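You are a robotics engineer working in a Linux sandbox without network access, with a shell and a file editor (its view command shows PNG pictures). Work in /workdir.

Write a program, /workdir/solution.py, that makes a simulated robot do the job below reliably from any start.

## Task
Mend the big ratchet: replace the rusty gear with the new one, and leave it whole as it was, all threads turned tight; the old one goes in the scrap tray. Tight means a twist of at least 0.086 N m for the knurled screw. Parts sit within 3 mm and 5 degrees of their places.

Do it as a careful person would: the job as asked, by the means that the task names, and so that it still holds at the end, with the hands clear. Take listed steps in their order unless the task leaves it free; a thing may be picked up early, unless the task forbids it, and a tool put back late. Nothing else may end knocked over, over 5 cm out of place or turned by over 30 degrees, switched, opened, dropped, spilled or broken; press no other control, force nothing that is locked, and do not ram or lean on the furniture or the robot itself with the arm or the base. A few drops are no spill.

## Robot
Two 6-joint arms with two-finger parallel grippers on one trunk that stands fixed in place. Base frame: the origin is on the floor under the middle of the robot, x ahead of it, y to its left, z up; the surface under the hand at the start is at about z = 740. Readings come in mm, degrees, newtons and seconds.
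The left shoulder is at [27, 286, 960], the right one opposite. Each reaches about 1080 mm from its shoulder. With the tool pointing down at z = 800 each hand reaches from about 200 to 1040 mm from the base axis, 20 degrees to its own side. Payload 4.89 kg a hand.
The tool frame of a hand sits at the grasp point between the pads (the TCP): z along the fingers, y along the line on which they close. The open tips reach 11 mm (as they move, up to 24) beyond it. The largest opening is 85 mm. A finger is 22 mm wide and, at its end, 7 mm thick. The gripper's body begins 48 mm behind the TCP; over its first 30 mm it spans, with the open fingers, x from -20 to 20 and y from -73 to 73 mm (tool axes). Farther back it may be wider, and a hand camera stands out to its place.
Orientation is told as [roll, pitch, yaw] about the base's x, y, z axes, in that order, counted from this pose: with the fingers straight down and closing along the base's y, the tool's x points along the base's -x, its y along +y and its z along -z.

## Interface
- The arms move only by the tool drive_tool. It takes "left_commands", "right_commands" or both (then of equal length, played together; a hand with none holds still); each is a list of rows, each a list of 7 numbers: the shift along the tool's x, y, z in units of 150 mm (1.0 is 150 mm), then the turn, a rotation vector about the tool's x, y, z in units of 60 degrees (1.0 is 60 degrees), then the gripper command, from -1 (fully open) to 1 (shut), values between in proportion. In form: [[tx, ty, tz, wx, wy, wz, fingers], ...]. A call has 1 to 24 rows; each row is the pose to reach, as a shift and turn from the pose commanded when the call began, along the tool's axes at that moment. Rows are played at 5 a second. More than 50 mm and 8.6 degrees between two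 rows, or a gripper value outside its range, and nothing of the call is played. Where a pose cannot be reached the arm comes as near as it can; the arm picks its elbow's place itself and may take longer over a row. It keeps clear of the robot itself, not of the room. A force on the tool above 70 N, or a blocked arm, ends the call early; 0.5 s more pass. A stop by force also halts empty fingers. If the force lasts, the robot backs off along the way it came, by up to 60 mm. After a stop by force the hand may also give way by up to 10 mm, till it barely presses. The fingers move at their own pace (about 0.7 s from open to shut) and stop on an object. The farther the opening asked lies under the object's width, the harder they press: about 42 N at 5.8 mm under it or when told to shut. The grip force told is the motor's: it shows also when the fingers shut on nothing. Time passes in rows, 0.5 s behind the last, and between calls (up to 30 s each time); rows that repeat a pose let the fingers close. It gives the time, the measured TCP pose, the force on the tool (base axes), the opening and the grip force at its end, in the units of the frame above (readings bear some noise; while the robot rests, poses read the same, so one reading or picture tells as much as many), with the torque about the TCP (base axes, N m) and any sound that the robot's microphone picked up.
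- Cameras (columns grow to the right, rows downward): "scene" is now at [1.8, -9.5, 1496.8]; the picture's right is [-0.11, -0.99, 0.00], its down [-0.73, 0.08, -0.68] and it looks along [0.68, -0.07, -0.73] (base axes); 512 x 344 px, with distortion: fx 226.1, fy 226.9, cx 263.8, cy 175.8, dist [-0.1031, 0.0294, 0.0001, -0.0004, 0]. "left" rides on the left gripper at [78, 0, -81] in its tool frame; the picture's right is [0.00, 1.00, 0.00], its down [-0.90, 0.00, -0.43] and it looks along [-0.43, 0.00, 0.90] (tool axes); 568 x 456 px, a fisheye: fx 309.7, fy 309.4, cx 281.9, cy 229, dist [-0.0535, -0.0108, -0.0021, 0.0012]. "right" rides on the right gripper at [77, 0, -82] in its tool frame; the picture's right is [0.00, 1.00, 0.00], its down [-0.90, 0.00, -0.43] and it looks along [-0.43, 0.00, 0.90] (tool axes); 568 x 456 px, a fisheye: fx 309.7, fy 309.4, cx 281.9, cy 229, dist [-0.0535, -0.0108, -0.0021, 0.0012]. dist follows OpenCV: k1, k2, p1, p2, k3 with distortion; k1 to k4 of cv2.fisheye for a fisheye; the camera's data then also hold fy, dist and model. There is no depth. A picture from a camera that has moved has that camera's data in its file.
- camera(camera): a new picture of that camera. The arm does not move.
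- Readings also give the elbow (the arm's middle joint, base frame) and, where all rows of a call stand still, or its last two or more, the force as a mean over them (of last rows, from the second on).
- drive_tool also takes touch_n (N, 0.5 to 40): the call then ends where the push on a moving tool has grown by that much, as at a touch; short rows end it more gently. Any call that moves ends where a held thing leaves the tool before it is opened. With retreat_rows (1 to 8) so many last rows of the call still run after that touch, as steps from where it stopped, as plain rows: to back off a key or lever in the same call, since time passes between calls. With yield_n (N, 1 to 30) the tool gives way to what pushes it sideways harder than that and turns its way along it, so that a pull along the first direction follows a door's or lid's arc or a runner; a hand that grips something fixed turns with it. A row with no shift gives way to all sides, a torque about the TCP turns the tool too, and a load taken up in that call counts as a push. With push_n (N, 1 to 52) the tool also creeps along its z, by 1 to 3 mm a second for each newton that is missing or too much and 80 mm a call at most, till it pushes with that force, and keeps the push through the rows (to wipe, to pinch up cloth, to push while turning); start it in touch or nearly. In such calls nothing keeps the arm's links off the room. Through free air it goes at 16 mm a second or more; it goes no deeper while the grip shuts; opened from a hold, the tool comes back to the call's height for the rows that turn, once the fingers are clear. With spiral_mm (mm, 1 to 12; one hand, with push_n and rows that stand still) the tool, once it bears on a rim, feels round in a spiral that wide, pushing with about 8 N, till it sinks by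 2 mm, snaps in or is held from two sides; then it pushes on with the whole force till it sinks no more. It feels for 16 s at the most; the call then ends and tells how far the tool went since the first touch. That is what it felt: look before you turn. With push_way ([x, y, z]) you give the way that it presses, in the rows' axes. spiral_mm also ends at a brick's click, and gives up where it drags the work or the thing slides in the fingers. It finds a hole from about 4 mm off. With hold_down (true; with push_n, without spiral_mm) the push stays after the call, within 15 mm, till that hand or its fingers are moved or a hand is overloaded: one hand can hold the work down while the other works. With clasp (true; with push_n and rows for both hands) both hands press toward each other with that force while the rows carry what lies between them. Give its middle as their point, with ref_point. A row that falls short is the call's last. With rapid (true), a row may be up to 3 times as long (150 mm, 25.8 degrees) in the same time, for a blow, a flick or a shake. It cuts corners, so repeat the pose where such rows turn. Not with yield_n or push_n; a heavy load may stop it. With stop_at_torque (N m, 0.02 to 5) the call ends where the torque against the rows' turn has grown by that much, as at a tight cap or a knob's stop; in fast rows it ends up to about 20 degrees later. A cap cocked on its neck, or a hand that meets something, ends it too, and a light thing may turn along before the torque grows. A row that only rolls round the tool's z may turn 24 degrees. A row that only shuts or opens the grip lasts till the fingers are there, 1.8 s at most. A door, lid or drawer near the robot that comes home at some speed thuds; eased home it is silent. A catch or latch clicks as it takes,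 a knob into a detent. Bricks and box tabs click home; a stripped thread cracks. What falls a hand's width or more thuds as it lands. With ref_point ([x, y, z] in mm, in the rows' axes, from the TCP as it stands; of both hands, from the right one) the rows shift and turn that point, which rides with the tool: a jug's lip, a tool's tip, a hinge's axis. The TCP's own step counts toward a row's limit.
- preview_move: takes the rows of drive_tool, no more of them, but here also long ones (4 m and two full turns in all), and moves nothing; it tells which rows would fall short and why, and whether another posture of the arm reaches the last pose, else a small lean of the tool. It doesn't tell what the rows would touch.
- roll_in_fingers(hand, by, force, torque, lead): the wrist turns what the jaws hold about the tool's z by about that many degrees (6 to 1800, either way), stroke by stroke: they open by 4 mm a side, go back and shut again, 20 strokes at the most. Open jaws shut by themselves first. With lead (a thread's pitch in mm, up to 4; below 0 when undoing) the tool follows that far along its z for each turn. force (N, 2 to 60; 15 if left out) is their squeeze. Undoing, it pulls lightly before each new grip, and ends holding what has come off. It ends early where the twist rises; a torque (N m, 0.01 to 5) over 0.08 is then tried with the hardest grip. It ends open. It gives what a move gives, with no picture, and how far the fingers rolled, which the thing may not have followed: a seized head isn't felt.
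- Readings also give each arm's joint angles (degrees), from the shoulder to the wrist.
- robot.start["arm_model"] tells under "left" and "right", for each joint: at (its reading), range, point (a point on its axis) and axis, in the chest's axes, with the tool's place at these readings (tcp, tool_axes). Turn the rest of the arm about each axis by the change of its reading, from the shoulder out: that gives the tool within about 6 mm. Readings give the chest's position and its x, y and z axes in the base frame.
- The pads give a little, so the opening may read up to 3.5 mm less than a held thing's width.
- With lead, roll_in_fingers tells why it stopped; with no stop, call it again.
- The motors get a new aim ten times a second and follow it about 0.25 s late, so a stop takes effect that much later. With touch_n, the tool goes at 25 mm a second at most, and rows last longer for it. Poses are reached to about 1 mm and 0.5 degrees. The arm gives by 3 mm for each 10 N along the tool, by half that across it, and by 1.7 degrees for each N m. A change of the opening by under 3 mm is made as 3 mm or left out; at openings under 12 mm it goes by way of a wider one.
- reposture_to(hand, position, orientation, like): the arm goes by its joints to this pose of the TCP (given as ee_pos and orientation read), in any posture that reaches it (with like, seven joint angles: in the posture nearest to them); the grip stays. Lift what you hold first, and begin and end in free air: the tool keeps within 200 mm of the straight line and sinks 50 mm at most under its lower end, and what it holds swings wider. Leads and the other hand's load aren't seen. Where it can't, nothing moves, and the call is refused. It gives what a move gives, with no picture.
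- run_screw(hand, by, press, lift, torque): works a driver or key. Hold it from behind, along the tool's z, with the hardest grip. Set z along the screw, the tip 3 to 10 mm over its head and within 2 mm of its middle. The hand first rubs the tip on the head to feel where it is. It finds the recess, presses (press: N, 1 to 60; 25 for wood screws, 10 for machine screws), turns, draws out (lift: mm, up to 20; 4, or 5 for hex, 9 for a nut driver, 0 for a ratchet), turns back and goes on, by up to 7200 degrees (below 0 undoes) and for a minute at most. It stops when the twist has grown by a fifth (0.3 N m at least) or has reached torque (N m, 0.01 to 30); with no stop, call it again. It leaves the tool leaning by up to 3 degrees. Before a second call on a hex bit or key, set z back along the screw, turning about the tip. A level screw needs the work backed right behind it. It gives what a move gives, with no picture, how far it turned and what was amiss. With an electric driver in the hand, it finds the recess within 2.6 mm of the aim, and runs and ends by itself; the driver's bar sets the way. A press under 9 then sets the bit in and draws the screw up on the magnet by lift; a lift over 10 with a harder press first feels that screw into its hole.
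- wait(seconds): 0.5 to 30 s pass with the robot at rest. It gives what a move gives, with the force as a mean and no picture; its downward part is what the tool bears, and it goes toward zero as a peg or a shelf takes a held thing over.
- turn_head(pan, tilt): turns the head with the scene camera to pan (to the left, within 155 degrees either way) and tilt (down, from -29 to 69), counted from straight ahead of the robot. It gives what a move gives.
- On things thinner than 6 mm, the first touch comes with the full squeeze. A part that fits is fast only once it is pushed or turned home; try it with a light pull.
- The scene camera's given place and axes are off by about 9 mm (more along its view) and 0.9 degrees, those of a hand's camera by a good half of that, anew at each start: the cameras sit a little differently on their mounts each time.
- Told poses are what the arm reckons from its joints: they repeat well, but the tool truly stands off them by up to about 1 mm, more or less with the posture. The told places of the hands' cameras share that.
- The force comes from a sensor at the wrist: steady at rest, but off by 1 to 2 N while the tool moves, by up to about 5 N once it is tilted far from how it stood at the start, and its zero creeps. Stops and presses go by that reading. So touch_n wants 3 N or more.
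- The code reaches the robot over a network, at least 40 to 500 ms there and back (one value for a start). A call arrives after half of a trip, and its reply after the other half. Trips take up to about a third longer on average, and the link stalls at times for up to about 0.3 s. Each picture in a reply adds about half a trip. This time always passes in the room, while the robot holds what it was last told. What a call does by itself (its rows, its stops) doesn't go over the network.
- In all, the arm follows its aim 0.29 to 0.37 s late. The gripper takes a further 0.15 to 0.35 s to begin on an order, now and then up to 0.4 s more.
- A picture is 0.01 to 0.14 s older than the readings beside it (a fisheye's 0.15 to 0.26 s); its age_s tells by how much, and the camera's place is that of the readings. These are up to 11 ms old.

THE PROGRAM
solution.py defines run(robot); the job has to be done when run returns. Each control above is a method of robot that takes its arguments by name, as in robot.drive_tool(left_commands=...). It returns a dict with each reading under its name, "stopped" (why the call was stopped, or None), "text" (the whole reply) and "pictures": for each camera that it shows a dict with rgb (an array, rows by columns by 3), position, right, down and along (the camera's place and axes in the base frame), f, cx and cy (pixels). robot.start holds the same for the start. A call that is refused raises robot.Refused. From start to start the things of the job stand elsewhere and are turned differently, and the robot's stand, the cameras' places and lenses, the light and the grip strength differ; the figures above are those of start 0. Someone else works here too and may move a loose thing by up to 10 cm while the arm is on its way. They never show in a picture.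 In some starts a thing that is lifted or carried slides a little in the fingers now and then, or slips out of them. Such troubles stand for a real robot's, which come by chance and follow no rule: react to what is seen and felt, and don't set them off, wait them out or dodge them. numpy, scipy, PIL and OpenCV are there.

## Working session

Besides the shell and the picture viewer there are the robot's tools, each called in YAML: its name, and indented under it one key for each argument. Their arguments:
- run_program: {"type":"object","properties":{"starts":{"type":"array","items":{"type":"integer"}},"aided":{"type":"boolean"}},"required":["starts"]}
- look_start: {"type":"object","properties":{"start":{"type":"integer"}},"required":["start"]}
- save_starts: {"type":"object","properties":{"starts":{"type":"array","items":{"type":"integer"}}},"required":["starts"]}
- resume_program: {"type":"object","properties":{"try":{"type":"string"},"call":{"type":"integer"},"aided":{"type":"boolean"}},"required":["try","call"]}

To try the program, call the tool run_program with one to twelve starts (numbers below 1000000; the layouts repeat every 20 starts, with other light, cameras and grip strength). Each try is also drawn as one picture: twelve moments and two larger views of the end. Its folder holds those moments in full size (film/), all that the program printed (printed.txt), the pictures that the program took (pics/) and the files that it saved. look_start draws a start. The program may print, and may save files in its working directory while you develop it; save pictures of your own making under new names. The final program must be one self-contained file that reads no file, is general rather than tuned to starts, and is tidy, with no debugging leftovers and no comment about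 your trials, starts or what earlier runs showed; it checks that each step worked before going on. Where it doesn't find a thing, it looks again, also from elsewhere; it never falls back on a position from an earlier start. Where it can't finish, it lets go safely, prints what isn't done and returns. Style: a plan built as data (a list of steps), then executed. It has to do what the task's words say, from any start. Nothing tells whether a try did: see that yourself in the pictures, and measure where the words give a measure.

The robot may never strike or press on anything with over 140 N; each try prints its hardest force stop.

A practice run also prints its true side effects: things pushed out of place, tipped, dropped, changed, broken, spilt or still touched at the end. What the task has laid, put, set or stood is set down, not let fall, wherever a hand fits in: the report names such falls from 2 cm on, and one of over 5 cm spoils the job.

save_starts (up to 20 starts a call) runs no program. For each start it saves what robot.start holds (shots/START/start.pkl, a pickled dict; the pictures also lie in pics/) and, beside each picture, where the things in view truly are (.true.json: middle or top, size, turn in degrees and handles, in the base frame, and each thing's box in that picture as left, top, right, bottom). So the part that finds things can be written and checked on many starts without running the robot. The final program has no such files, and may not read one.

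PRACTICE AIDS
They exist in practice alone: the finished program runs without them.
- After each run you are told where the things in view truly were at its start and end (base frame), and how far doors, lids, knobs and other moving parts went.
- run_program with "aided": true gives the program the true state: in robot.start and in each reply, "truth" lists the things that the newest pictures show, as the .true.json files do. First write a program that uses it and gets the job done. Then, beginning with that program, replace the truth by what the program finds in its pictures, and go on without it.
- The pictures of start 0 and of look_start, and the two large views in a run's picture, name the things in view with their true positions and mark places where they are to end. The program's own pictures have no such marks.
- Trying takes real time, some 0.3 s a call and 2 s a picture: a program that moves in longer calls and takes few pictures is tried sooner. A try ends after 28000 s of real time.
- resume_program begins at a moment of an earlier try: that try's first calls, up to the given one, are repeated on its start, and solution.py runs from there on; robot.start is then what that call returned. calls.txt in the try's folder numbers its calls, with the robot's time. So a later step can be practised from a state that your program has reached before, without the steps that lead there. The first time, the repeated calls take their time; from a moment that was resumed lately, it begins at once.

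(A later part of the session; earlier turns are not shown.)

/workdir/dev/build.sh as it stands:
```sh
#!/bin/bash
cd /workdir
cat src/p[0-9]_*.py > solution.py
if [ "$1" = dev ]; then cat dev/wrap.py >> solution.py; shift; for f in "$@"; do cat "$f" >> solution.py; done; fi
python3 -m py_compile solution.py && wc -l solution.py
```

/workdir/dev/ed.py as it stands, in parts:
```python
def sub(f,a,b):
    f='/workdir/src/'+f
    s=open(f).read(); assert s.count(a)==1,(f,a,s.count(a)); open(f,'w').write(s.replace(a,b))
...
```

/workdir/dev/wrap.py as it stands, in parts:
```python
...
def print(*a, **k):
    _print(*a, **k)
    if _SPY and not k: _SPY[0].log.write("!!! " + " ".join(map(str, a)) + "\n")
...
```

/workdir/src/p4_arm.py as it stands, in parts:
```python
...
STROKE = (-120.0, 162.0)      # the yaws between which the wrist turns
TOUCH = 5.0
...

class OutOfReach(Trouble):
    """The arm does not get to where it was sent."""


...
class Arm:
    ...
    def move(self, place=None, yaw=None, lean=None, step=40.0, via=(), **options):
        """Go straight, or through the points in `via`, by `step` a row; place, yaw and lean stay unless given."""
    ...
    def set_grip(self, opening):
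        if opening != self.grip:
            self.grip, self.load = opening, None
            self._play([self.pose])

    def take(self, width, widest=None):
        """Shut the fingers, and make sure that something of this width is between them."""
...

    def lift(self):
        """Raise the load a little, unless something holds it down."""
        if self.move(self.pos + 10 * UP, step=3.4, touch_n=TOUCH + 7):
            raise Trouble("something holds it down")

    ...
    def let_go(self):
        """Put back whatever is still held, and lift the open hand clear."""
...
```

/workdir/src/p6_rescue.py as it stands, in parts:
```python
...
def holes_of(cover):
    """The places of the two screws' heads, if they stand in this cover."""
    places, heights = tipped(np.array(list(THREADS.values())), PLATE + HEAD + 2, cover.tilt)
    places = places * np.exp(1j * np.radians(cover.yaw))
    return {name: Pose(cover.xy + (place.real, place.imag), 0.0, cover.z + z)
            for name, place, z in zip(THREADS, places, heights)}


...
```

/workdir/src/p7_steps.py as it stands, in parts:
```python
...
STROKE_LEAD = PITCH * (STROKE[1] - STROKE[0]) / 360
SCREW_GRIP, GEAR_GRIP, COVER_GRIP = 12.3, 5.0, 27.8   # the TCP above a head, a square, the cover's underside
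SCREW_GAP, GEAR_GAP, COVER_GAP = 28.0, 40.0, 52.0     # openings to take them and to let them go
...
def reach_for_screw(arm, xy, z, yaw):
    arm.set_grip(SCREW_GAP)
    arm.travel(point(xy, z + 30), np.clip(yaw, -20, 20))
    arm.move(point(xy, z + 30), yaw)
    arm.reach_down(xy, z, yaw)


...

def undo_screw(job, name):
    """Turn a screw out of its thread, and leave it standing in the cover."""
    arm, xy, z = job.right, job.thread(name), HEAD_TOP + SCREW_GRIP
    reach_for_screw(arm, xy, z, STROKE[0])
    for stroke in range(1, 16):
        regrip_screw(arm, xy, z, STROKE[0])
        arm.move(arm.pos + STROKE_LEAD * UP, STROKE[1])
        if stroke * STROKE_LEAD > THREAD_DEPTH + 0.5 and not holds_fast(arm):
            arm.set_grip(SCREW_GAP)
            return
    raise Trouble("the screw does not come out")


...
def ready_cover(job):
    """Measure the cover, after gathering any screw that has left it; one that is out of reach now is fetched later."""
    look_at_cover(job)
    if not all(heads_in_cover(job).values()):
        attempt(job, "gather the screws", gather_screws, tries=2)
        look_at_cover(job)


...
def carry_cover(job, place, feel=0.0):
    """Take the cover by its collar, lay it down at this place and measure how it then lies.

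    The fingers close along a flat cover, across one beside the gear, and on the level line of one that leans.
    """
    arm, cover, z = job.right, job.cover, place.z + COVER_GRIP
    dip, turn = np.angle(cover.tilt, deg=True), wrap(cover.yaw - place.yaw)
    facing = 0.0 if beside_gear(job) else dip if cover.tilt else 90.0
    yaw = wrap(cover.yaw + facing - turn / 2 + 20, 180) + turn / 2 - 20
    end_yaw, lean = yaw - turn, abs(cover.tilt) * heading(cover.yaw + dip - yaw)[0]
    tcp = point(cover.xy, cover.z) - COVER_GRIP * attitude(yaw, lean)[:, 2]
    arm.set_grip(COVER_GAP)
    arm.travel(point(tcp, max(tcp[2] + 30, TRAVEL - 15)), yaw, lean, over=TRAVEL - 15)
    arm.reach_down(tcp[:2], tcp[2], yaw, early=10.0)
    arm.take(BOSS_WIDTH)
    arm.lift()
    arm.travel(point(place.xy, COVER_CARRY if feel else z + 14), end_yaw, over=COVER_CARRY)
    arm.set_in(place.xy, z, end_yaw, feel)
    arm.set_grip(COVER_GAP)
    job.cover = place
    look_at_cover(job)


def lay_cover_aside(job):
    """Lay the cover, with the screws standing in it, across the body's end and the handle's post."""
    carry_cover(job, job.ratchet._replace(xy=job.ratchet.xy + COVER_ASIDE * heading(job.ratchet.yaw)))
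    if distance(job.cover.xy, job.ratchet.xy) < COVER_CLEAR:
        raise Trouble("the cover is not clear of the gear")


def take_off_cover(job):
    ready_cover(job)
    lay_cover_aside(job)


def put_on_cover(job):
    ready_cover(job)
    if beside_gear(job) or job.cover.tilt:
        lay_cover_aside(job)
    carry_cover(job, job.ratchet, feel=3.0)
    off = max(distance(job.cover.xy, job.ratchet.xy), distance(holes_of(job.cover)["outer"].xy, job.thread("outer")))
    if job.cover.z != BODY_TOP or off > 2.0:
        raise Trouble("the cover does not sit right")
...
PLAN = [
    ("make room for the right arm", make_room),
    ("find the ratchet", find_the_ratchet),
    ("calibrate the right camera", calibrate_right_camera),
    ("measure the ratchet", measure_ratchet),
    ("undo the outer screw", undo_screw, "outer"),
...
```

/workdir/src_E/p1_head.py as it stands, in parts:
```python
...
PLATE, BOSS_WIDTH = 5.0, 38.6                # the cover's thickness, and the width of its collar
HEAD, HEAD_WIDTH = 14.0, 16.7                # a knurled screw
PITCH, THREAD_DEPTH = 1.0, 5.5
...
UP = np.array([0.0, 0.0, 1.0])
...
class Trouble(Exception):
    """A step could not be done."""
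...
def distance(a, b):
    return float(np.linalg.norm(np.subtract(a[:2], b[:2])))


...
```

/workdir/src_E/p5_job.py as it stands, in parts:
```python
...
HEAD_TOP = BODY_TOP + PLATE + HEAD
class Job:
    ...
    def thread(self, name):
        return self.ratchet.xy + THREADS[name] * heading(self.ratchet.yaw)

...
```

```bash
cd /workdir; awk '$1>=318 && $1<=330' runs/030_start48/log.txt | cut -c1-220; echo; awk '$1>=399 && $1<=407' runs/030_start48/log.txt | cut -c1-260; grep -o '\[screw2[^]]*\]' runs/030_start48/log.txt | sed -n '8,26p' | tr '\n' ' '
```

```text
318 503.1 start_screw>reach_for_screw r 6 p[729.4, -43.2, 854.8] o[0.0, 0.2, 20.1] F[0.2, 0.2, 0.5] T-0.02 op28.0/0.0 
319 505.2 start_screw>reach_for_screw r 6 p[730.5, -42.8, 854.7] o[-0.2, 0.3, 162.4] F[0.5, 0.3, 0.9] T0.0 op28.0/0.1 
320 506.2 start_screw>reach_for_screw>reach_down r 1 p[730.0, -41.8, 850.4] o[0.0, -0.2, 161.8] F[0.7, 0.2, 1.2] T0.0 op28.0/0.1 
321 508.1 start_screw>reach_for_screw>reach_down r 6{'touch_n': 8.0} p[729.2, -42.8, 824.3] o[0.0, -0.2, 161.8] F[0.4, 0.9, 1.4] T0.0 op28.0/0.0 
322 509.1 start_screw>reach_for_screw>reach_down r 1 p[729.4, -43.0, 824.5] o[0.0, -0.3, 161.7] F[-1.4, 2.8, -0.1] T-0.06 op27.6/0.0 
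323 510.6 start_screw>take>set_grip r 1 p[731.0, -42.2, 825.1] o[-0.3, -0.4, 161.7] F[1.9, 4.7, 0.8] T-0.02 op16.8/41.8 
324 514.3 start_screw r 12{'push_n': 4.0} p[730.3, -40.9, 824.5] o[0.1, 0.1, -119.4] F[1.4, 7.7, 3.7] T-0.01 op16.8/41.3  [screw1 730 -43 801 y85 t0]
325 516.1 start_screw>regrip_screw>set_grip r 1 p[730.4, -40.8, 824.5] o[0.1, 0.1, -119.5] F[0.1, 0.4, 0.9] T-0.01 op28.0/0.1 
326 519.2 start_screw>regrip_screw r 12 p[727.1, -43.8, 822.6] o[0.3, 0.2, 161.9] F[-3.6, 3.8, 0.6] T-0.14 op28.0/0.1  [screw2 730 -80 802 y109 t0]
327 520.3 start_screw>regrip_screw r 1 p[730.6, -42.6, 824.1] o[-0.4, 0.0, 162.1] F[-1.4, 2.8, -0.2] T-0.06 op28.0/0.1  [screw2 730 -80 801 y89 t0]
328 521.8 start_screw>regrip_screw>take>set_grip r 1 p[732.6, -42.7, 824.7] o[-0.1, 0.3, 162.0] F[3.5, 3.9, 0.4] T-0.03 op16.8/41.6 
329 523.3 start_screw>holds_fast r 5{'touch_n': 5.0} p[732.6, -42.7, 824.7] o[-0.1, 0.2, 162.0] F[0.2, 3.6, 0.5] T-0.02 op16.8/41.5  (right hand): the force on the tool changed by as much as was asked; the 
330 524.7 start_screw>set_grip r 1 p[731.6, -43.3, 824.5] o[-0.2, -0.1, 161.9] F[0.5, 3.3, 0.5] T-0.02 op28.0/0.1  [screw2 730 -80 801 y91 t0]

399 653.3 tighten_screw>regrip_screw>set_grip r 1 p[730.2, -40.9, 821.9] o[0.1, -0.1, -120.5] F[0.4, 0.1, 0.9] T0.0 op28.0/0.1 
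400 656.4 tighten_screw>regrip_screw r 12 p[727.5, -43.5, 821.5] o[0.3, -0.5, 162.5] F[-6.3, 3.4, 1.8] T-0.2 op28.0/0.0 
401 657.4 tighten_screw>regrip_screw r 1 p[732.7, -42.7, 822.5] o[-0.1, 0.4, 162.1] F[-0.1, 1.8, 0.5] T-0.03 op28.0/0.1 
402 658.8 tighten_screw>regrip_screw>take>set_grip r 1 p[733.1, -43.1, 822.5] o[-0.2, 0.4, 162.1] F[1.9, 2.9, 0.9] T-0.02 op16.8/41.5 
403 660.9 tighten_screw r 12{'stop_at_torque': 0.08} p[727.7, -44.5, 822.3] o[0.1, 1.0, 51.7] F[-0.4, 0.8, 1.3] T-0.01 op16.8/41.9  (right hand): the torque grew by the amount asked; the commanded pose is  [screw1 730 -43 799 y130 t0]
404 662.2 tighten_screw>regrip_screw>set_grip r 1 p[727.7, -44.5, 822.3] o[0.1, 1.0, 52.7] F[0.5, 0.1, 1.5] T-0.02 op28.0/0.0  [screw1 730 -43 799 y131 t0]
405 663.2 tighten_screw>regrip_screw r 1 p[730.8, -42.7, 820.8] o[0.0, 0.3, 51.6] F[0.4, 0.0, 1.0] T-0.01 op28.0/0.0 
406 664.1 tighten_screw>regrip_screw r 1 p[729.4, -41.9, 820.8] o[0.0, -0.4, 51.7] F[0.1, 0.0, 1.1] T-0.02 op28.0/0.1 
407 665.5 tighten_screw>regrip_screw>take>set_grip r 1 p[729.5, -42.0, 820.9] o[0.0, -0.4, 51.7] F[1.2, -0.7, 1.1] T-0.01 op16.8/41.1 
[screw2 730 -80 799 y35 t0] [screw2 730 -80 800 y-42 t0] [screw2 730 -80 800 y-120 t0] [screw2 730 -80 800 y-119 t0] [screw2 730 -80 801 y162 t0] [screw2 730 -80 801 y163 t0] [screw2 730 -80 801 y162 t0] [screw2 730 -80 802 y85 t1] [screw2 730 -80 802 y84 t0] [screw2 730 -80 803 y6 t1] [screw2 730 -81 807 y6 t1] [screw2 730 -80 803 y6 t1] [screw2 730 -80 802 y6 t0] [screw2 730 -80 802 y96 t0] [screw2 730 -80 802 y97 t0] [screw2 730 -80 802 y108 t0] [screw2 730 -80 802 y109 t0] [screw2 730 -80 802 y168 t0] [screw2 730 -80 802 y-175 t0] 
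```

```bash
cd /workdir; cp -r src src_F; cp solution.py dev/solution_031.py; ls runs/031_start107; grep -n -i 'touch\|stopp' runs/031_start107/calls.txt | head -20; sed -n '150,175p' runs/031_start107/calls.txt | cut -c1-250
```

```text
calls.txt
film
film.png
pics
printed.txt
solution.py
150 255.2 s drive_tool
151 256.4 s drive_tool
152 257.9 s drive_tool
153 259.1 s drive_tool
154 260.2 s wait
155 260.3 s camera
156 261.6 s drive_tool
157 262.7 s wait
158 262.8 s camera
159 266.3 s drive_tool
160 267.5 s drive_tool
161 268.6 s wait
162 268.6 s camera
163 270.2 s drive_tool
164 271.4 s drive_tool
165 272.4 s drive_tool
166 274.7 s drive_tool
167 276.9 s drive_tool
168 278.3 s drive_tool
169 280.8 s drive_tool
170 283.1 s drive_tool
171 284.5 s drive_tool
172 285.6 s drive_tool
173 287.2 s drive_tool
174 288.3 s drive_tool
175 289.4 s wait
```

```bash
cd /workdir; cat > solution.py <<'E'
def run(robot):
    r = robot.start
    print("\n".join(l for l in r["text"].split("\n") if "right" in l and "joint" not in l and "elbow" not in l))
    t = r.get("truth") or []
    t = t["things"] if isinstance(t, dict) else t
    for x in t:
        if "centre" in x: print(x["name"], x["centre"], x["yaw"], x["tilt"])
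E
```

```text
(no output)
```

resume_program:
  try: "031_start107"
  call: 169
  aided: true

```text
start 107: the program ran to its end; ended at 281 s after 0 calls; force stops 0; side effects: ra cover is still touched; picture: runs/032_start107/film.png
truly, at the start (base frame, mm): new gear middle [516.0, 37.0, 771.0], turned -81.0 degrees; ratchet cover middle [630.0, 23.0, 797.0], turned -90.0 degrees; knurled screw middle [630.0, 7.0, 796.0], turned -90.0 degrees; knurled screw middle [630.0, -30.0, 796.0], turned -90.0 degrees; rusty gear middle [630.0, 60.0, 794.0], turned -90.0 degrees; scrap top [576.0, 247.0, 744.0], turned -65.0 degrees; screw block middle [515.0, -190.0, 750.0], turned -90.0 degrees; scrap tray middle [576.0, 247.0, 756.0], turned -65.0 degrees; gear block middle [505.0, -70.0, 746.0], turned -90.0 degrees; leaflet middle [808.0, 13.0, 873.0], turned -93.0 degrees
truly, at the end (base frame, mm): new gear middle [516.0, 37.0, 771.0], turned -81.0 degrees; ratchet cover middle [631.0, -71.0, 811.0], turned -90.0 degrees; knurled screw middle [632.0, -87.0, 810.0], turned 4.0 degrees; knurled screw middle [632.0, -124.0, 810.0], turned 6.0 degrees; rusty gear middle [630.0, 60.0, 795.0], turned -90.0 degrees; scrap top [576.0, 247.0, 744.0], turned -65.0 degrees; gear block middle [505.0, -70.0, 746.0], turned -90.0 degrees; leaflet middle [808.0, 13.0, 873.0], turned -93.0 degrees; screw block middle [515.0, -190.0, 750.0], turned -90.0 degrees; scrap tray middle [576.0, 247.0, 756.0], turned -65.0 degrees
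right_ee_pos: [630.6, -33.8, 832.1]
right_orientation: [-0.4, -0.2, 0.6]
right_contact_force: [-0.2, 0.2, -2.5]
right_ft_torque: [0.06, -0.03, 0.0]
right_opening: 38.8
right_finger_force: 37.0
new gear [516.0, 37.0, 771.0] -81.0 0
ratchet cover [631.0, -71.0, 811.0] -90.0 0
knurled screw [632.0, -87.0, 810.0] 4.0 0
knurled screw [632.0, -124.0, 810.0] 6.0 0
rusty gear [630.0, 60.0, 795.0] -90.0 0
gear block [505.0, -70.0, 746.0] -90.0 0
leaflet [808.0, 13.0, 873.0] -93.0 0
screw block [515.0, -190.0, 750.0] -90.0 0
scrap tray [576.0, 247.0, 756.0] -65.0 0
```

```bash
cd /workdir; sed -n '125,152p' runs/031_start107/calls.txt | tr '\n' ';'
```

```text
125 216.6 s drive_tool;126 217.6 s drive_tool;127 219.1 s drive_tool;128 222.3 s drive_tool;129 224.0 s drive_tool;130 225.4 s drive_tool;131 226.7 s drive_tool;132 227.9 s drive_tool;133 229.6 s drive_tool;134 234.6 s drive_tool;135 235.7 s wait;136 235.7 s camera;137 237.1 s drive_tool;138 238.2 s wait;139 238.2 s camera;140 241.9 s drive_tool;141 243.1 s drive_tool;142 244.2 s wait;143 244.3 s camera;144 245.9 s drive_tool;145 247.0 s drive_tool;146 248.0 s drive_tool;147 250.3 s drive_tool;148 252.5 s drive_tool;149 253.9 s drive_tool;150 255.2 s drive_tool;151 256.4 s drive_tool;152 257.9 s drive_tool;
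```

resume_program:
  try: "031_start107"
  call: 148
  aided: true

```text
start 107: the program ran to its end; ended at 253 s after 0 calls; force stops 0; side effects: ra cover is still touched; picture: runs/033_start107/film.png
truly, at the start (base frame, mm): new gear middle [516.0, 37.0, 771.0], turned -81.0 degrees; ratchet cover middle [630.0, 23.0, 797.0], turned -90.0 degrees; knurled screw middle [630.0, 7.0, 796.0], turned -90.0 degrees; knurled screw middle [630.0, -30.0, 796.0], turned -90.0 degrees; rusty gear middle [630.0, 60.0, 794.0], turned -90.0 degrees; scrap top [576.0, 247.0, 744.0], turned -65.0 degrees; screw block middle [515.0, -190.0, 750.0], turned -90.0 degrees; scrap tray middle [576.0, 247.0, 756.0], turned -65.0 degrees; gear block middle [505.0, -70.0, 746.0], turned -90.0 degrees; leaflet middle [808.0, 13.0, 873.0], turned -93.0 degrees
truly, at the end (base frame, mm): new gear middle [516.0, 37.0, 771.0], turned -81.0 degrees; ratchet cover middle [630.0, 23.0, 797.0], turned -90.0 degrees; knurled screw middle [630.0, 7.0, 802.0], turned 4.0 degrees; knurled screw middle [630.0, -30.0, 802.0], turned 6.0 degrees; rusty gear middle [630.0, 60.0, 795.0], turned -90.0 degrees; scrap top [576.0, 247.0, 744.0], turned -65.0 degrees; leaflet middle [808.0, 13.0, 873.0], turned -93.0 degrees; gear block middle [505.0, -70.0, 746.0], turned -90.0 degrees; scrap tray middle [576.0, 247.0, 756.0], turned -65.0 degrees; screw block middle [515.0, -190.0, 750.0], turned -90.0 degrees
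right_ee_pos: [628.9, 60.0, 817.9]
right_orientation: [0.0, -0.2, 0.7]
right_contact_force: [-1.3, -0.1, 0.5]
right_mean force: [-0.33, 0.12, 0.27]
right_ft_torque: [0.02, -0.03, 0.05]
right_opening: 38.8
right_finger_force: 35.8
new gear [516.0, 37.0, 771.0] -81.0 0
ratchet cover [630.0, 23.0, 797.0] -90.0 0
knurled screw [630.0, 7.0, 802.0] 4.0 0
knurled screw [630.0, -30.0, 802.0] 6.0 0
rusty gear [630.0, 60.0, 795.0] -90.0 0
leaflet [808.0, 13.0, 873.0] -93.0 0
gear block [505.0, -70.0, 746.0] -90.0 0
scrap tray [576.0, 247.0, 756.0] -65.0 0
screw block [515.0, -190.0, 750.0] -90.0 0
```

resume_program:
  try: "031_start107"
  call: 149
  aided: true

```text
start 107: the program ran to its end; ended at 254 s after 0 calls; force stops 0; side effects: ra cover is still touched; picture: runs/034_start107/film.png
truly, at the start (base frame, mm): new gear middle [516.0, 37.0, 771.0], turned -81.0 degrees; ratchet cover middle [630.0, 23.0, 797.0], turned -90.0 degrees; knurled screw middle [630.0, 7.0, 796.0], turned -90.0 degrees; knurled screw middle [630.0, -30.0, 796.0], turned -90.0 degrees; rusty gear middle [630.0, 60.0, 794.0], turned -90.0 degrees; scrap top [576.0, 247.0, 744.0], turned -65.0 degrees; screw block middle [515.0, -190.0, 750.0], turned -90.0 degrees; scrap tray middle [576.0, 247.0, 756.0], turned -65.0 degrees; gear block middle [505.0, -70.0, 746.0], turned -90.0 degrees; leaflet middle [808.0, 13.0, 873.0], turned -93.0 degrees
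truly, at the end (base frame, mm): new gear middle [516.0, 37.0, 771.0], turned -81.0 degrees; ratchet cover middle [630.0, 23.0, 797.0], turned -90.0 degrees; knurled screw middle [630.0, 7.0, 802.0], turned 4.0 degrees; knurled screw middle [630.0, -30.0, 802.0], turned 6.0 degrees; rusty gear middle [630.0, 60.0, 795.0], turned -90.0 degrees; scrap top [576.0, 247.0, 744.0], turned -65.0 degrees; leaflet middle [808.0, 13.0, 873.0], turned -93.0 degrees; gear block middle [505.0, -70.0, 746.0], turned -90.0 degrees; scrap tray middle [576.0, 247.0, 756.0], turned -65.0 degrees; screw block middle [515.0, -190.0, 750.0], turned -90.0 degrees
right_ee_pos: [629.0, 60.0, 818.1]
right_orientation: [0.0, -0.2, 0.6]
right_contact_force: [-0.2, 0.4, -0.1]
right_ft_torque: [-0.1, -0.02, -0.02]
right_opening: 38.8
right_finger_force: 37.1
stopped in row 3 (right hand): the force on the tool changed by as much as was asked; the commanded pose now lies on the row's line, as far along as the tool got
new gear [516.0, 37.0, 771.0] -81.0 0
ratchet cover [630.0, 23.0, 797.0] -90.0 0
knurled screw [630.0, 7.0, 802.0] 4.0 0
knurled screw [630.0, -30.0, 802.0] 6.0 0
rusty gear [630.0, 60.0, 795.0] -90.0 0
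leaflet [808.0, 13.0, 873.0] -93.0 0
gear block [505.0, -70.0, 746.0] -90.0 0
scrap tray [576.0, 247.0, 756.0] -65.0 0
screw block [515.0, -190.0, 750.0] -90.0 0
```

```bash
cd /workdir; cat > /tmp/e.py <<'E'
def sub(f,a,b):
    s=open('/workdir/src/'+f).read(); assert s.count(a)==1,(f,a,s.count(a)); open('/workdir/src/'+f,'w').write(s.replace(a,b))
sub('p4_arm.py','''class OutOfReach(Trouble):''','''class HeldDown(Trouble):
    """The thing in the fingers does not come up."""


class OutOfReach(Trouble):''')
sub('p4_arm.py','raise Trouble("something holds it down")','raise HeldDown("something holds it down")')
sub('p7_steps.py','''def undo_screw(job, name):''','''def undo_screw(job, name, depth=THREAD_DEPTH):''')
sub('p7_steps.py','stroke * STROKE_LEAD > THREAD_DEPTH + 0.5','stroke * STROKE_LEAD > depth + 0.5')
sub('p7_steps.py','''def take_off_cover(job):
    ready_cover(job)
    lay_cover_aside(job)
''','''def take_off_cover(job):
    """Lift the cover off; if it is held down, see that no thread still has its screw before the next try."""
    ready_cover(job)
    try:
        lay_cover_aside(job)
    except HeldDown:
        job.right.let_go()
        for name, hole in holes_of(job.cover).items():
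            if distance(hole.xy, job.thread(name)) < 2.5:
                undo_screw(job, name, depth=0.0)
        raise
''')
E
python3 /tmp/e.py
cat > dev/x4.py <<'E'

# development: the inner screw is turned back in by one stroke before the cover is lifted
_i = [k for k, s in enumerate(PLAN) if s[0].startswith("take off")][0]
def _catch(job):
    arm, xy, z = job.right, job.thread("inner"), HEAD_TOP + THREAD_DEPTH + SCREW_GRIP
    reach_for_screw(arm, xy, z - 2, STROKE[1]); arm.take(HEAD_WIDTH)
    arm.move(None, STROKE[0], push_n=4.0); arm.set_grip(SCREW_GAP)
PLAN.insert(_i, ("catch", _catch))
E
dev/build.sh dev dev/x4.py
```

```text
1354 solution.py
```

run_program:
  starts: [107,112]
  aided: true

```text
start 107: the program ran to its end; ended at 407 s after 260 calls; force stops 2, the hardest at 84 N; side effects: none; picture: runs/035_start107/film.png
truly, at the start (base frame, mm): new gear middle [516.0, 37.0, 771.0], turned -81.0 degrees; ratchet cover middle [630.0, 23.0, 797.0], turned -90.0 degrees; knurled screw middle [630.0, 7.0, 796.0], turned -90.0 degrees; knurled screw middle [630.0, -30.0, 796.0], turned -90.0 degrees; rusty gear middle [630.0, 60.0, 794.0], turned -90.0 degrees; scrap top [576.0, 247.0, 744.0], turned -65.0 degrees; screw block middle [515.0, -190.0, 750.0], turned -90.0 degrees; scrap tray middle [576.0, 247.0, 756.0], turned -65.0 degrees; gear block middle [505.0, -70.0, 746.0], turned -90.0 degrees; leaflet middle [808.0, 13.0, 873.0], turned -93.0 degrees
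truly, at the end (base frame, mm): new gear middle [516.0, 37.0, 771.0], turned -81.0 degrees; ratchet cover middle [630.0, 23.0, 797.0], turned -90.0 degrees; knurled screw middle [630.0, 7.0, 801.0], turned 88.0 degrees; knurled screw middle [630.0, -30.0, 802.0], turned 6.0 degrees; rusty gear middle [630.0, 60.0, 794.0], turned -88.0 degrees; scrap top [576.0, 247.0, 744.0], turned -65.0 degrees; leaflet middle [808.0, 13.0, 873.0], turned -93.0 degrees; gear block middle [505.0, -70.0, 746.0], turned -90.0 degrees; scrap tray middle [576.0, 247.0, 756.0], turned -65.0 degrees; screw block middle [515.0, -190.0, 750.0], turned -90.0 degrees
Trying to take off the cover: it slipped out of the fingers
Trying to take off the cover: it slipped out of the fingers
Trying to take off the cover: it slipped out of the fingers
Trying to take off the cover: it slipped out of the fingers
Trying to take off the cover: it slipped out of the fingers
Trying to take off the cover: it slipped out of the fingers
Not done: take off the cover; calibrate the left camera; put the rusty gear in the scrap tray; fit the new gear; put on the cover; start the inner screw; start the outer screw; tighten the outer screw; tighten the inner screw; square up the new gear; look the ratchet over
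calls 260

start 112: the program ran to its end; ended at 416 s after 260 calls; force stops 0; side effects: none; picture: runs/035_start112/film.png
truly, at the start (base frame, mm): new gear middle [512.0, -26.0, 771.0], turned -171.0 degrees; ratchet cover middle [730.0, -27.0, 797.0], turned -90.0 degrees; knurled screw middle [730.0, -43.0, 796.0], turned -90.0 degrees; knurled screw middle [730.0, -80.0, 796.0], turned -90.0 degrees; rusty gear middle [730.0, 10.0, 794.0], turned -90.0 degrees; scrap top [745.0, 234.0, 744.0], turned -53.0 degrees; scrap tray middle [745.0, 234.0, 756.0], turned -53.0 degrees; screw block middle [615.0, -240.0, 750.0], turned -90.0 degrees; gear block middle [605.0, -120.0, 746.0], turned -90.0 degrees
truly, at the end (base frame, mm): new gear middle [512.0, -26.0, 771.0], turned -171.0 degrees; ratchet cover middle [730.0, -27.0, 797.0], turned -90.0 degrees; knurled screw middle [730.0, -43.0, 801.0], turned 90.0 degrees; knurled screw middle [730.0, -80.0, 802.0], turned 131.0 degrees; rusty gear middle [730.0, 10.0, 794.0], turned -90.0 degrees; scrap top [745.0, 234.0, 744.0], turned -53.0 degrees; leaflet middle [896.0, -120.0, 873.0], turned -89.0 degrees; gear block middle [605.0, -120.0, 746.0], turned -90.0 degrees; screw block middle [615.0, -240.0, 750.0], turned -90.0 degrees; scrap tray middle [745.0, 234.0, 756.0], turned -53.0 degrees
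Trying to take off the cover: it slipped out of the fingers
Trying to take off the cover: it slipped out of the fingers
Trying to take off the cover: it slipped out of the fingers
Trying to take off the cover: it slipped out of the fingers
Trying to take off the cover: it slipped out of the fingers
Trying to take off the cover: it slipped out of the fingers
Not done: take off the cover; calibrate the left camera; put the rusty gear in the scrap tray; fit the new gear; put on the cover; start the inner screw; start the outer screw; tighten the outer screw; tighten the inner screw; square up the new gear; look the ratchet over
calls 260
```

```bash
cd /workdir; grep -E 'carry_cover>(take|lift)|carry_cover r|!!!' runs/035_start107/log.txt | cut -c1-330 | sed 's/take_off_cover>lay_cover_aside>//' | head -30; echo;  grep -E 'carry_cover>(take|lift)|carry_cover r|!!!' runs/035_start112/log.txt | cut -c1-330 | sed 's/take_off_cover>lay_cover_aside>//' | head -9; echo; grep -h 'carry_cover>lift' runs/030*/log.txt | sed 's/.*carry_cover>//' | cut -c1-150 | head -20
```

```text
151 263.3 carry_cover r 2 p[628.4, 59.7, 860.1] o[0.2, 0.3, 0.8] F[0.5, -0.1, -0.4] T0.01 op52.0/0.1 
155 269.8 carry_cover>take>set_grip r 1 p[629.4, 60.7, 818.5] o[0.2, -0.1, 0.9] F[-1.0, 0.5, 0.2] T-0.02 op38.8/36.5  [cover 630 24 797 y-90 t0] [rusty gear 630 60 795 y-90 t0]
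156 271.1 carry_cover>lift r 3{'touch_n': 12.0} p[629.3, 60.1, 824.8] o[0.8, -0.1, 0.9] F[0.2, -0.7, -9.7] T-0.03 op38.8/37.2  [cover 630 23 802 y-90 t2]
157 272.3 carry_cover r 9 p[628.9, 60.3, 864.0] o[0.1, -0.4, 0.8] F[0.0, 0.2, -0.2] T-0.01 op24.8/1.7  (right hand): the held thing left the tool; the commanded pose is now the [cover 630 22 797 y-90 t0] [screw1 630 7 801 y83 t0] [rusty gear 630 60 794 y-91 t0]
!!! Trying to take off the cover: it slipped out of the fingers
172 289.7 carry_cover r 2 p[629.4, 58.5, 859.7] o[-0.1, 0.1, 0.4] F[-0.1, 0.4, -0.4] T-0.02 op52.4/0.1 
175 295.2 carry_cover>take>set_grip r 1 p[628.8, 59.9, 818.1] o[0.0, 0.0, 0.5] F[0.2, 0.6, 0.2] T0.04 op38.8/36.8  [cover 630 23 797 y-90 t0]
176 296.6 carry_cover>lift r 3{'touch_n': 12.0} p[628.6, 59.5, 824.4] o[0.7, 0.1, 0.4] F[0.2, -0.6, -10.6] T-0.03 op38.8/36.9  [cover 629 23 802 y-90 t2] [rusty gear 630 60 795 y-91 t0]
177 298.0 carry_cover r 9 p[629.3, 57.4, 864.1] o[0.2, 0.1, 0.5] F[-0.1, 0.1, -0.3] T0.0 op0.0/18.3  (right hand): the held thing left the tool; the commanded pose is now the [cover 630 23 797 y-90 t0] [rusty gear 630 60 795 y-92 t0]
!!! Trying to take off the cover: it slipped out of the fingers
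192 315.7 carry_cover r 2 p[629.9, 58.9, 859.9] o[-0.6, 0.3, 0.2] F[0.4, 0.2, -0.3] T0.0 op52.0/0.1 
195 321.2 carry_cover>take>set_grip r 1 p[629.2, 59.9, 818.0] o[0.1, -0.2, 0.3] F[-1.1, -0.8, 2.2] T0.2 op38.8/36.8  [rusty gear 630 60 794 y-92 t0]
196 322.6 carry_cover>lift r 3{'touch_n': 12.0} p[629.2, 59.9, 824.5] o[0.7, -0.1, 0.2] F[0.1, -0.8, -9.6] T-0.02 op38.8/36.9  [cover 630 23 802 y-90 t2] [rusty gear 630 60 795 y-92 t0]
197 324.4 carry_cover r 9 p[627.4, 48.7, 860.4] o[3.5, -1.1, 0.7] F[0.4, 2.1, 0.3] T-0.01 op0.0/25.5  (right hand): the force on the tool passed its limit at 84 N (the reading [cover 630 24 797 y-90 t0] [screw1 630 7 801 y85 t0] [rusty gear 630 60 795 y-86 t0]
!!! Trying to take off the cover: it slipped out of the fingers
212 342.2 carry_cover r 2 p[628.9, 60.6, 860.2] o[0.1, 0.5, 0.5] F[-0.1, -0.1, 0.1] T-0.01 op52.0/0.0 
215 347.7 carry_cover>take>set_grip r 1 p[628.8, 60.5, 818.0] o[0.3, -0.1, 0.3] F[0.5, -0.3, 0.2] T-0.11 op38.8/36.5  [rusty gear 630 60 794 y-86 t0]
216 349.1 carry_cover>lift r 3{'touch_n': 12.0} p[628.4, 60.1, 824.5] o[0.5, -0.1, 0.8] F[-0.3, -1.4, -9.7] T-0.04 op38.8/36.6  [cover 630 23 802 y-89 t2] [rusty gear 630 60 795 y-86 t0]
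217 350.4 carry_cover r 9 p[628.7, 58.7, 863.7] o[-0.4, -0.3, 0.8] F[-0.1, 0.2, 0.0] T0.0 op0.0/24.0  (right hand): the held thing left the tool; the commanded pose is now the [cover 630 23 797 y-90 t0] [screw1 630 7 801 y86 t0] [rusty gear 630 60 795 y-88 t0]
!!! Trying to take off the cover: it slipped out of the fingers
232 368.8 carry_cover r 2 p[628.9, 60.2, 859.6] o[-0.1, -0.1, 0.5] F[0.0, 0.0, 0.3] T0.01 op52.4/0.1 
235 374.1 carry_cover>take>set_grip r 1 p[628.9, 60.0, 818.0] o[0.0, -0.2, 0.6] F[-1.6, -0.8, 4.6] T0.06 op38.8/36.4 
236 375.5 carry_cover>lift r 3{'touch_n': 12.0} p[628.5, 59.5, 823.8] o[0.6, -0.1, 0.6] F[-0.2, -0.8, -9.5] T-0.03 op38.8/36.2  [cover 630 23 802 y-90 t1]
237 376.8 carry_cover r 9 p[628.7, 54.3, 863.4] o[0.1, -0.4, 0.6] F[0.1, 0.2, 0.0] T-0.01 op10.9/1.9  (right hand): the held thing left the tool; the commanded pose is now the [cover 630 23 797 y-90 t0] [rusty gear 630 60 794 y-88 t0]
!!! Trying to take off the cover: it slipped out of the fingers
252 395.3 carry_cover r 2 p[628.7, 59.6, 859.8] o[-0.1, 0.4, 0.6] F[0.1, 0.4, -0.3] T-0.01 op52.4/0.0 
256 401.6 carry_cover>take>set_grip r 1 p[628.7, 59.8, 818.2] o[0.2, -0.2, 0.6] F[0.4, 0.3, 0.0] T0.0 op38.8/36.8 
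257 402.9 carry_cover>lift r 3{'touch_n': 12.0} p[628.3, 59.5, 824.4] o[0.8, -0.1, 0.6] F[-0.5, -1.1, -9.5] T-0.05 op38.8/36.8  [cover 630 23 802 y-90 t2] [rusty gear 630 60 795 y-88 t0]
258 404.7 carry_cover r 9 p[627.6, 49.8, 861.3] o[2.8, -1.0, 1.0] F[0.4, 1.7, -0.2] T-0.03 op0.0/29.9  (right hand): the force on the tool passed its limit at 77 N (the reading [cover 630 23 797 y-90 t0] [screw1 630 7 801 y88 t0] [rusty gear 630 60 794 y-88 t0]
!!! Trying to take off the cover: it slipped out of the fingers

148 266.1 carry_cover r 2 p[729.4, 9.3, 860.7] o[0.1, 0.3, 0.3] F[0.3, -0.3, -0.4] T0.01 op52.3/0.0 
152 272.7 carry_cover>take>set_grip r 1 p[730.0, 9.5, 817.9] o[0.1, -0.3, 0.8] F[0.4, 0.9, -0.4] T0.01 op38.6/37.2  [cover 730 -27 797 y-90 t0]
153 274.1 carry_cover>lift r 3{'touch_n': 12.0} p[729.9, 9.2, 824.1] o[0.6, 0.2, 0.8] F[0.2, 0.1, -9.1] T-0.02 op38.6/36.5  [cover 730 -28 802 y-90 t2]
154 276.1 carry_cover r 9 p[730.9, -67.5, 864.2] o[-0.2, 0.0, 0.6] F[0.3, 0.9, -0.3] T0.01 op0.0/27.8  (right hand): the held thing left the tool; the commanded pose is now the [cover 729 -27 797 y-90 t0] [screw1 730 -43 801 y83 t0] [rusty gear 730 10 795 y-91 t0]
!!! Trying to take off the cover: it slipped out of the fingers
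169 293.6 carry_cover r 2 p[729.7, 10.0, 859.7] o[0.2, -0.1, 0.2] F[0.0, 0.3, -0.2] T0.0 op52.3/0.0 
173 300.2 carry_cover>take>set_grip r 1 p[729.6, 10.5, 818.0] o[-0.1, -0.1, 0.2] F[-0.1, 0.5, -0.4] T0.03 op38.6/36.8 
174 301.6 carry_cover>lift r 3{'touch_n': 12.0} p[729.4, 10.0, 824.2] o[0.4, 0.0, 0.2] F[0.2, -0.3, -9.4] T-0.02 op38.6/36.5  [cover 729 -27 802 y-90 t1]
175 303.1 carry_cover r 9 p[729.7, 8.4, 863.9] o[-0.1, -0.1, 0.3] F[0.5, 0.5, -0.6] T0.0 op0.0/30.0  (right hand): the held thing left the tool; the commanded pose is now the [cover 730 -27 797 y-90 t0] [screw1 730 -43 801 y84 t0] [rusty gear 730 10 794 y-93 t0]

lift r 3{'touch_n': 12.0} p[730.4, -89.2, 828.5] o[0.1, 0.0, 0.3] F[0.3, 0.1, -3.2] T-0.01 op38.4/33.5  [cover 731 -127 806 y-90 t1] [screw1 730 -143 
lift r 3{'touch_n': 12.0} p[730.1, -89.2, 827.9] o[0.0, -0.2, 0.1] F[0.0, 0.5, -2.9] T-0.01 op38.4/33.6  [cover 730 -127 807 y-90 t0] [screw1 730 -143
lift r 3{'touch_n': 12.0} p[730.6, -184.5, 826.0] o[0.4, 0.0, 1.0] F[0.0, -0.1, -2.9] T0.0 op38.8/33.0  [cover 730 -222 805 y-90 t2] [screw1 730 -237 
lift r 3{'touch_n': 12.0} p[729.3, -90.0, 826.7] o[0.0, 0.1, 0.0] F[-0.7, -0.1, -2.2] T0.0 op38.4/34.0  [cover 730 -127 805 y-90 t1] [screw1 730 -143 
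lift r 3{'touch_n': 12.0} p[679.7, -40.4, 827.8] o[0.2, 0.1, -0.1] F[-0.1, 0.1, -2.9] T-0.02 op38.4/33.4  [cover 680 -77 807 y-90 t0] [screw1 680 -92 
lift r 3{'touch_n': 12.0} p[680.6, -40.3, 825.3] o[0.4, 0.0, 0.3] F[-0.6, -0.2, -5.9] T-0.06 op38.9/33.4  [cover 680 -77 803 y-90 t1] [screw1 680 -93 
lift r 3{'touch_n': 12.0} p[680.2, -134.1, 825.5] o[0.6, 0.1, 0.7] F[0.3, 0.1, -2.5] T-0.01 op38.9/33.3  [cover 679 -170 805 y-90 t1] [screw1 679 -186
lift r 3{'touch_n': 12.0} p[680.4, -96.5, 827.6] o[0.1, -0.1, -89.2] F[-0.1, 0.2, -2.5] T-0.01 op38.9/33.8  [cover 680 -133 805 y-90 t2] [screw1 680 -
lift r 3{'touch_n': 12.0} p[680.3, -87.9, 828.0] o[0.1, 0.0, -89.8] F[0.2, 0.8, -2.3] T0.0 op38.9/33.8  [cover 680 -124 807 y-90 t0] [screw2 680 -178 
lift r 3{'touch_n': 12.0} p[681.6, -133.4, 827.4] o[0.1, 0.0, 0.6] F[0.6, -0.3, -2.0] T-0.01 op38.9/32.9  [cover 681 -170 807 y-90 t2] [screw2 681 -22
lift r 3{'touch_n': 12.0} p[628.9, 59.6, 827.0] o[0.2, -0.1, 0.6] F[0.3, 0.3, -3.0] T0.01 op38.9/42.7  [cover 630 23 806 y-90 t0] [screw1 630 7 806 y6
lift r 3{'touch_n': 12.0} p[630.5, 60.0, 826.3] o[0.5, 0.1, 0.6] F[-0.1, -1.3, -6.0] T-0.03 op38.9/42.8  [cover 630 23 804 y-90 t2] [screw1 630 7 803 
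lift r 3{'touch_n': 12.0} p[629.7, -34.0, 827.4] o[0.2, 0.1, 0.8] F[-0.1, -0.5, -3.1] T0.0 op38.9/43.1  [cover 630 -71 807 y-90 t2] [screw1 630 -86 80
lift r 3{'touch_n': 12.0} p[629.2, -33.5, 826.9] o[0.2, -0.2, 1.8] F[-0.4, -0.3, -2.9] T0.0 op38.9/41.4  [cover 630 -70 807 y-89 t2] [screw1 630 -86 8
lift r 3{'touch_n': 12.0} p[729.4, 10.4, 826.5] o[0.1, 0.2, 0.5] F[0.3, 0.4, -2.1] T-0.01 op38.4/41.5  [cover 730 -28 805 y-90 t0] [screw1 730 -43 804
lift r 3{'touch_n': 12.0} p[729.8, 11.4, 826.3] o[0.2, 0.1, 0.2] F[0.1, 0.0, -2.4] T-0.02 op38.4/41.2  [cover 730 -27 805 y-90 t0] [screw1 730 -43 804
lift r 3{'touch_n': 12.0} p[731.1, -84.0, 825.8] o[0.4, -0.1, 1.5] F[0.2, 0.4, -2.5] T-0.01 op38.8/41.4  [cover 731 -122 805 y-89 t2] [screw1 732 -137
lift r 3{'touch_n': 12.0} p[730.6, -83.5, 825.6] o[0.6, 0.2, 2.4] F[-0.1, 0.2, -2.2] T-0.02 op38.8/41.0  [cover 731 -121 804 y-89 t1] [screw1 731 -136
lift r 3{'touch_n': 12.0} p[729.5, 9.6, 826.8] o[0.5, -0.1, 0.3] F[-1.0, -0.3, -5.5] T-0.04 op38.7/34.9  [cover 730 -27 804 y-90 t2] [screw1 730 -43 8
lift r 3{'touch_n': 12.0} p[729.9, 9.7, 826.3] o[0.5, 0.0, 0.2] F[-0.9, -0.8, -6.0] T-0.02 op38.7/34.8  [cover 730 -27 804 y-90 t2] [screw1 730 -43 80
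```

```bash
cd /workdir; cat > /tmp/e.py <<'E'
def sub(f,a,b):
    s=open('/workdir/src/'+f).read(); assert s.count(a)==1,(f,a,s.count(a)); open('/workdir/src/'+f,'w').write(s.replace(a,b))
sub('p4_arm.py','''    def lift(self):
        """Raise the load a little, unless something holds it down."""
        if self.move(self.pos + 10 * UP, step=3.4, touch_n=TOUCH + 7):
''','''    def lift(self, height=10.0, pull=12.0):
        """Raise the load a little; if that takes more than this pull, lower it again."""
        start = self.pos
        if self.move(start + height * UP, step=3.4, touch_n=pull):
            self.move(start, step=3.4)
''')
sub('p7_steps.py','''    arm.take(BOSS_WIDTH)
    arm.lift()
''','''    arm.take(BOSS_WIDTH)
    arm.lift(22.0, pull=18.0)
''')
E
python3 /tmp/e.py; dev/build.sh dev dev/x4.py
```

```text
1356 solution.py
```

run_program:
  starts: [107,112]
  aided: true

```text
start 107: the program ran to its end; ended at 766 s after 462 calls; force stops 0; side effects: none; picture: runs/036_start107/film.png
truly, at the start (base frame, mm): new gear middle [516.0, 37.0, 771.0], turned -81.0 degrees; ratchet cover middle [630.0, 23.0, 797.0], turned -90.0 degrees; knurled screw middle [630.0, 7.0, 796.0], turned -90.0 degrees; knurled screw middle [630.0, -30.0, 796.0], turned -90.0 degrees; rusty gear middle [630.0, 60.0, 794.0], turned -90.0 degrees; scrap top [576.0, 247.0, 744.0], turned -65.0 degrees; screw block middle [515.0, -190.0, 750.0], turned -90.0 degrees; scrap tray middle [576.0, 247.0, 756.0], turned -65.0 degrees; gear block middle [505.0, -70.0, 746.0], turned -90.0 degrees; leaflet middle [808.0, 13.0, 873.0], turned -93.0 degrees
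truly, at the end (base frame, mm): new gear middle [630.0, 60.0, 795.0], turned -88.0 degrees; ratchet cover middle [630.0, 23.0, 797.0], turned -89.0 degrees; knurled screw middle [630.0, 7.0, 796.0], turned -169.0 degrees; knurled screw middle [630.0, -30.0, 796.0], turned 163.0 degrees; rusty gear middle [578.0, 246.0, 775.0], turned -90.0 degrees; scrap top [576.0, 247.0, 744.0], turned -65.0 degrees; scrap tray middle [576.0, 247.0, 756.0], turned -65.0 degrees; screw block middle [515.0, -190.0, 750.0], turned -90.0 degrees; gear block middle [505.0, -70.0, 746.0], turned -90.0 degrees
Trying to take off the cover: something holds it down
The ratchet is mended, and the rusty gear is in the scrap tray.
calls 462

start 112: the program ran to its end; ended at 804 s after 478 calls; force stops 0; side effects: none; picture: runs/036_start112/film.png
truly, at the start (base frame, mm): new gear middle [512.0, -26.0, 771.0], turned -171.0 degrees; ratchet cover middle [730.0, -27.0, 797.0], turned -90.0 degrees; knurled screw middle [730.0, -43.0, 796.0], turned -90.0 degrees; knurled screw middle [730.0, -80.0, 796.0], turned -90.0 degrees; rusty gear middle [730.0, 10.0, 794.0], turned -90.0 degrees; scrap top [745.0, 234.0, 744.0], turned -53.0 degrees; scrap tray middle [745.0, 234.0, 756.0], turned -53.0 degrees; screw block middle [615.0, -240.0, 750.0], turned -90.0 degrees; gear block middle [605.0, -120.0, 746.0], turned -90.0 degrees
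truly, at the end (base frame, mm): new gear middle [730.0, 10.0, 795.0], turned 180.0 degrees; ratchet cover middle [730.0, -27.0, 797.0], turned -90.0 degrees; knurled screw middle [730.0, -43.0, 796.0], turned -168.0 degrees; knurled screw middle [730.0, -80.0, 796.0], turned 125.0 degrees; rusty gear middle [748.0, 234.0, 775.0], turned -90.0 degrees; scrap top [745.0, 234.0, 744.0], turned -53.0 degrees; screw block middle [615.0, -240.0, 750.0], turned -90.0 degrees; scrap tray middle [745.0, 234.0, 756.0], turned -53.0 degrees; gear block middle [605.0, -120.0, 746.0], turned -90.0 degrees
Trying to take off the cover: something holds it down
The ratchet is mended, and the rusty gear is in the scrap tray.
calls 478
```

```bash
cd /workdir; dev/build.sh; rm -rf src_G; cp -r src src_G
```

```text
1275 solution.py
```

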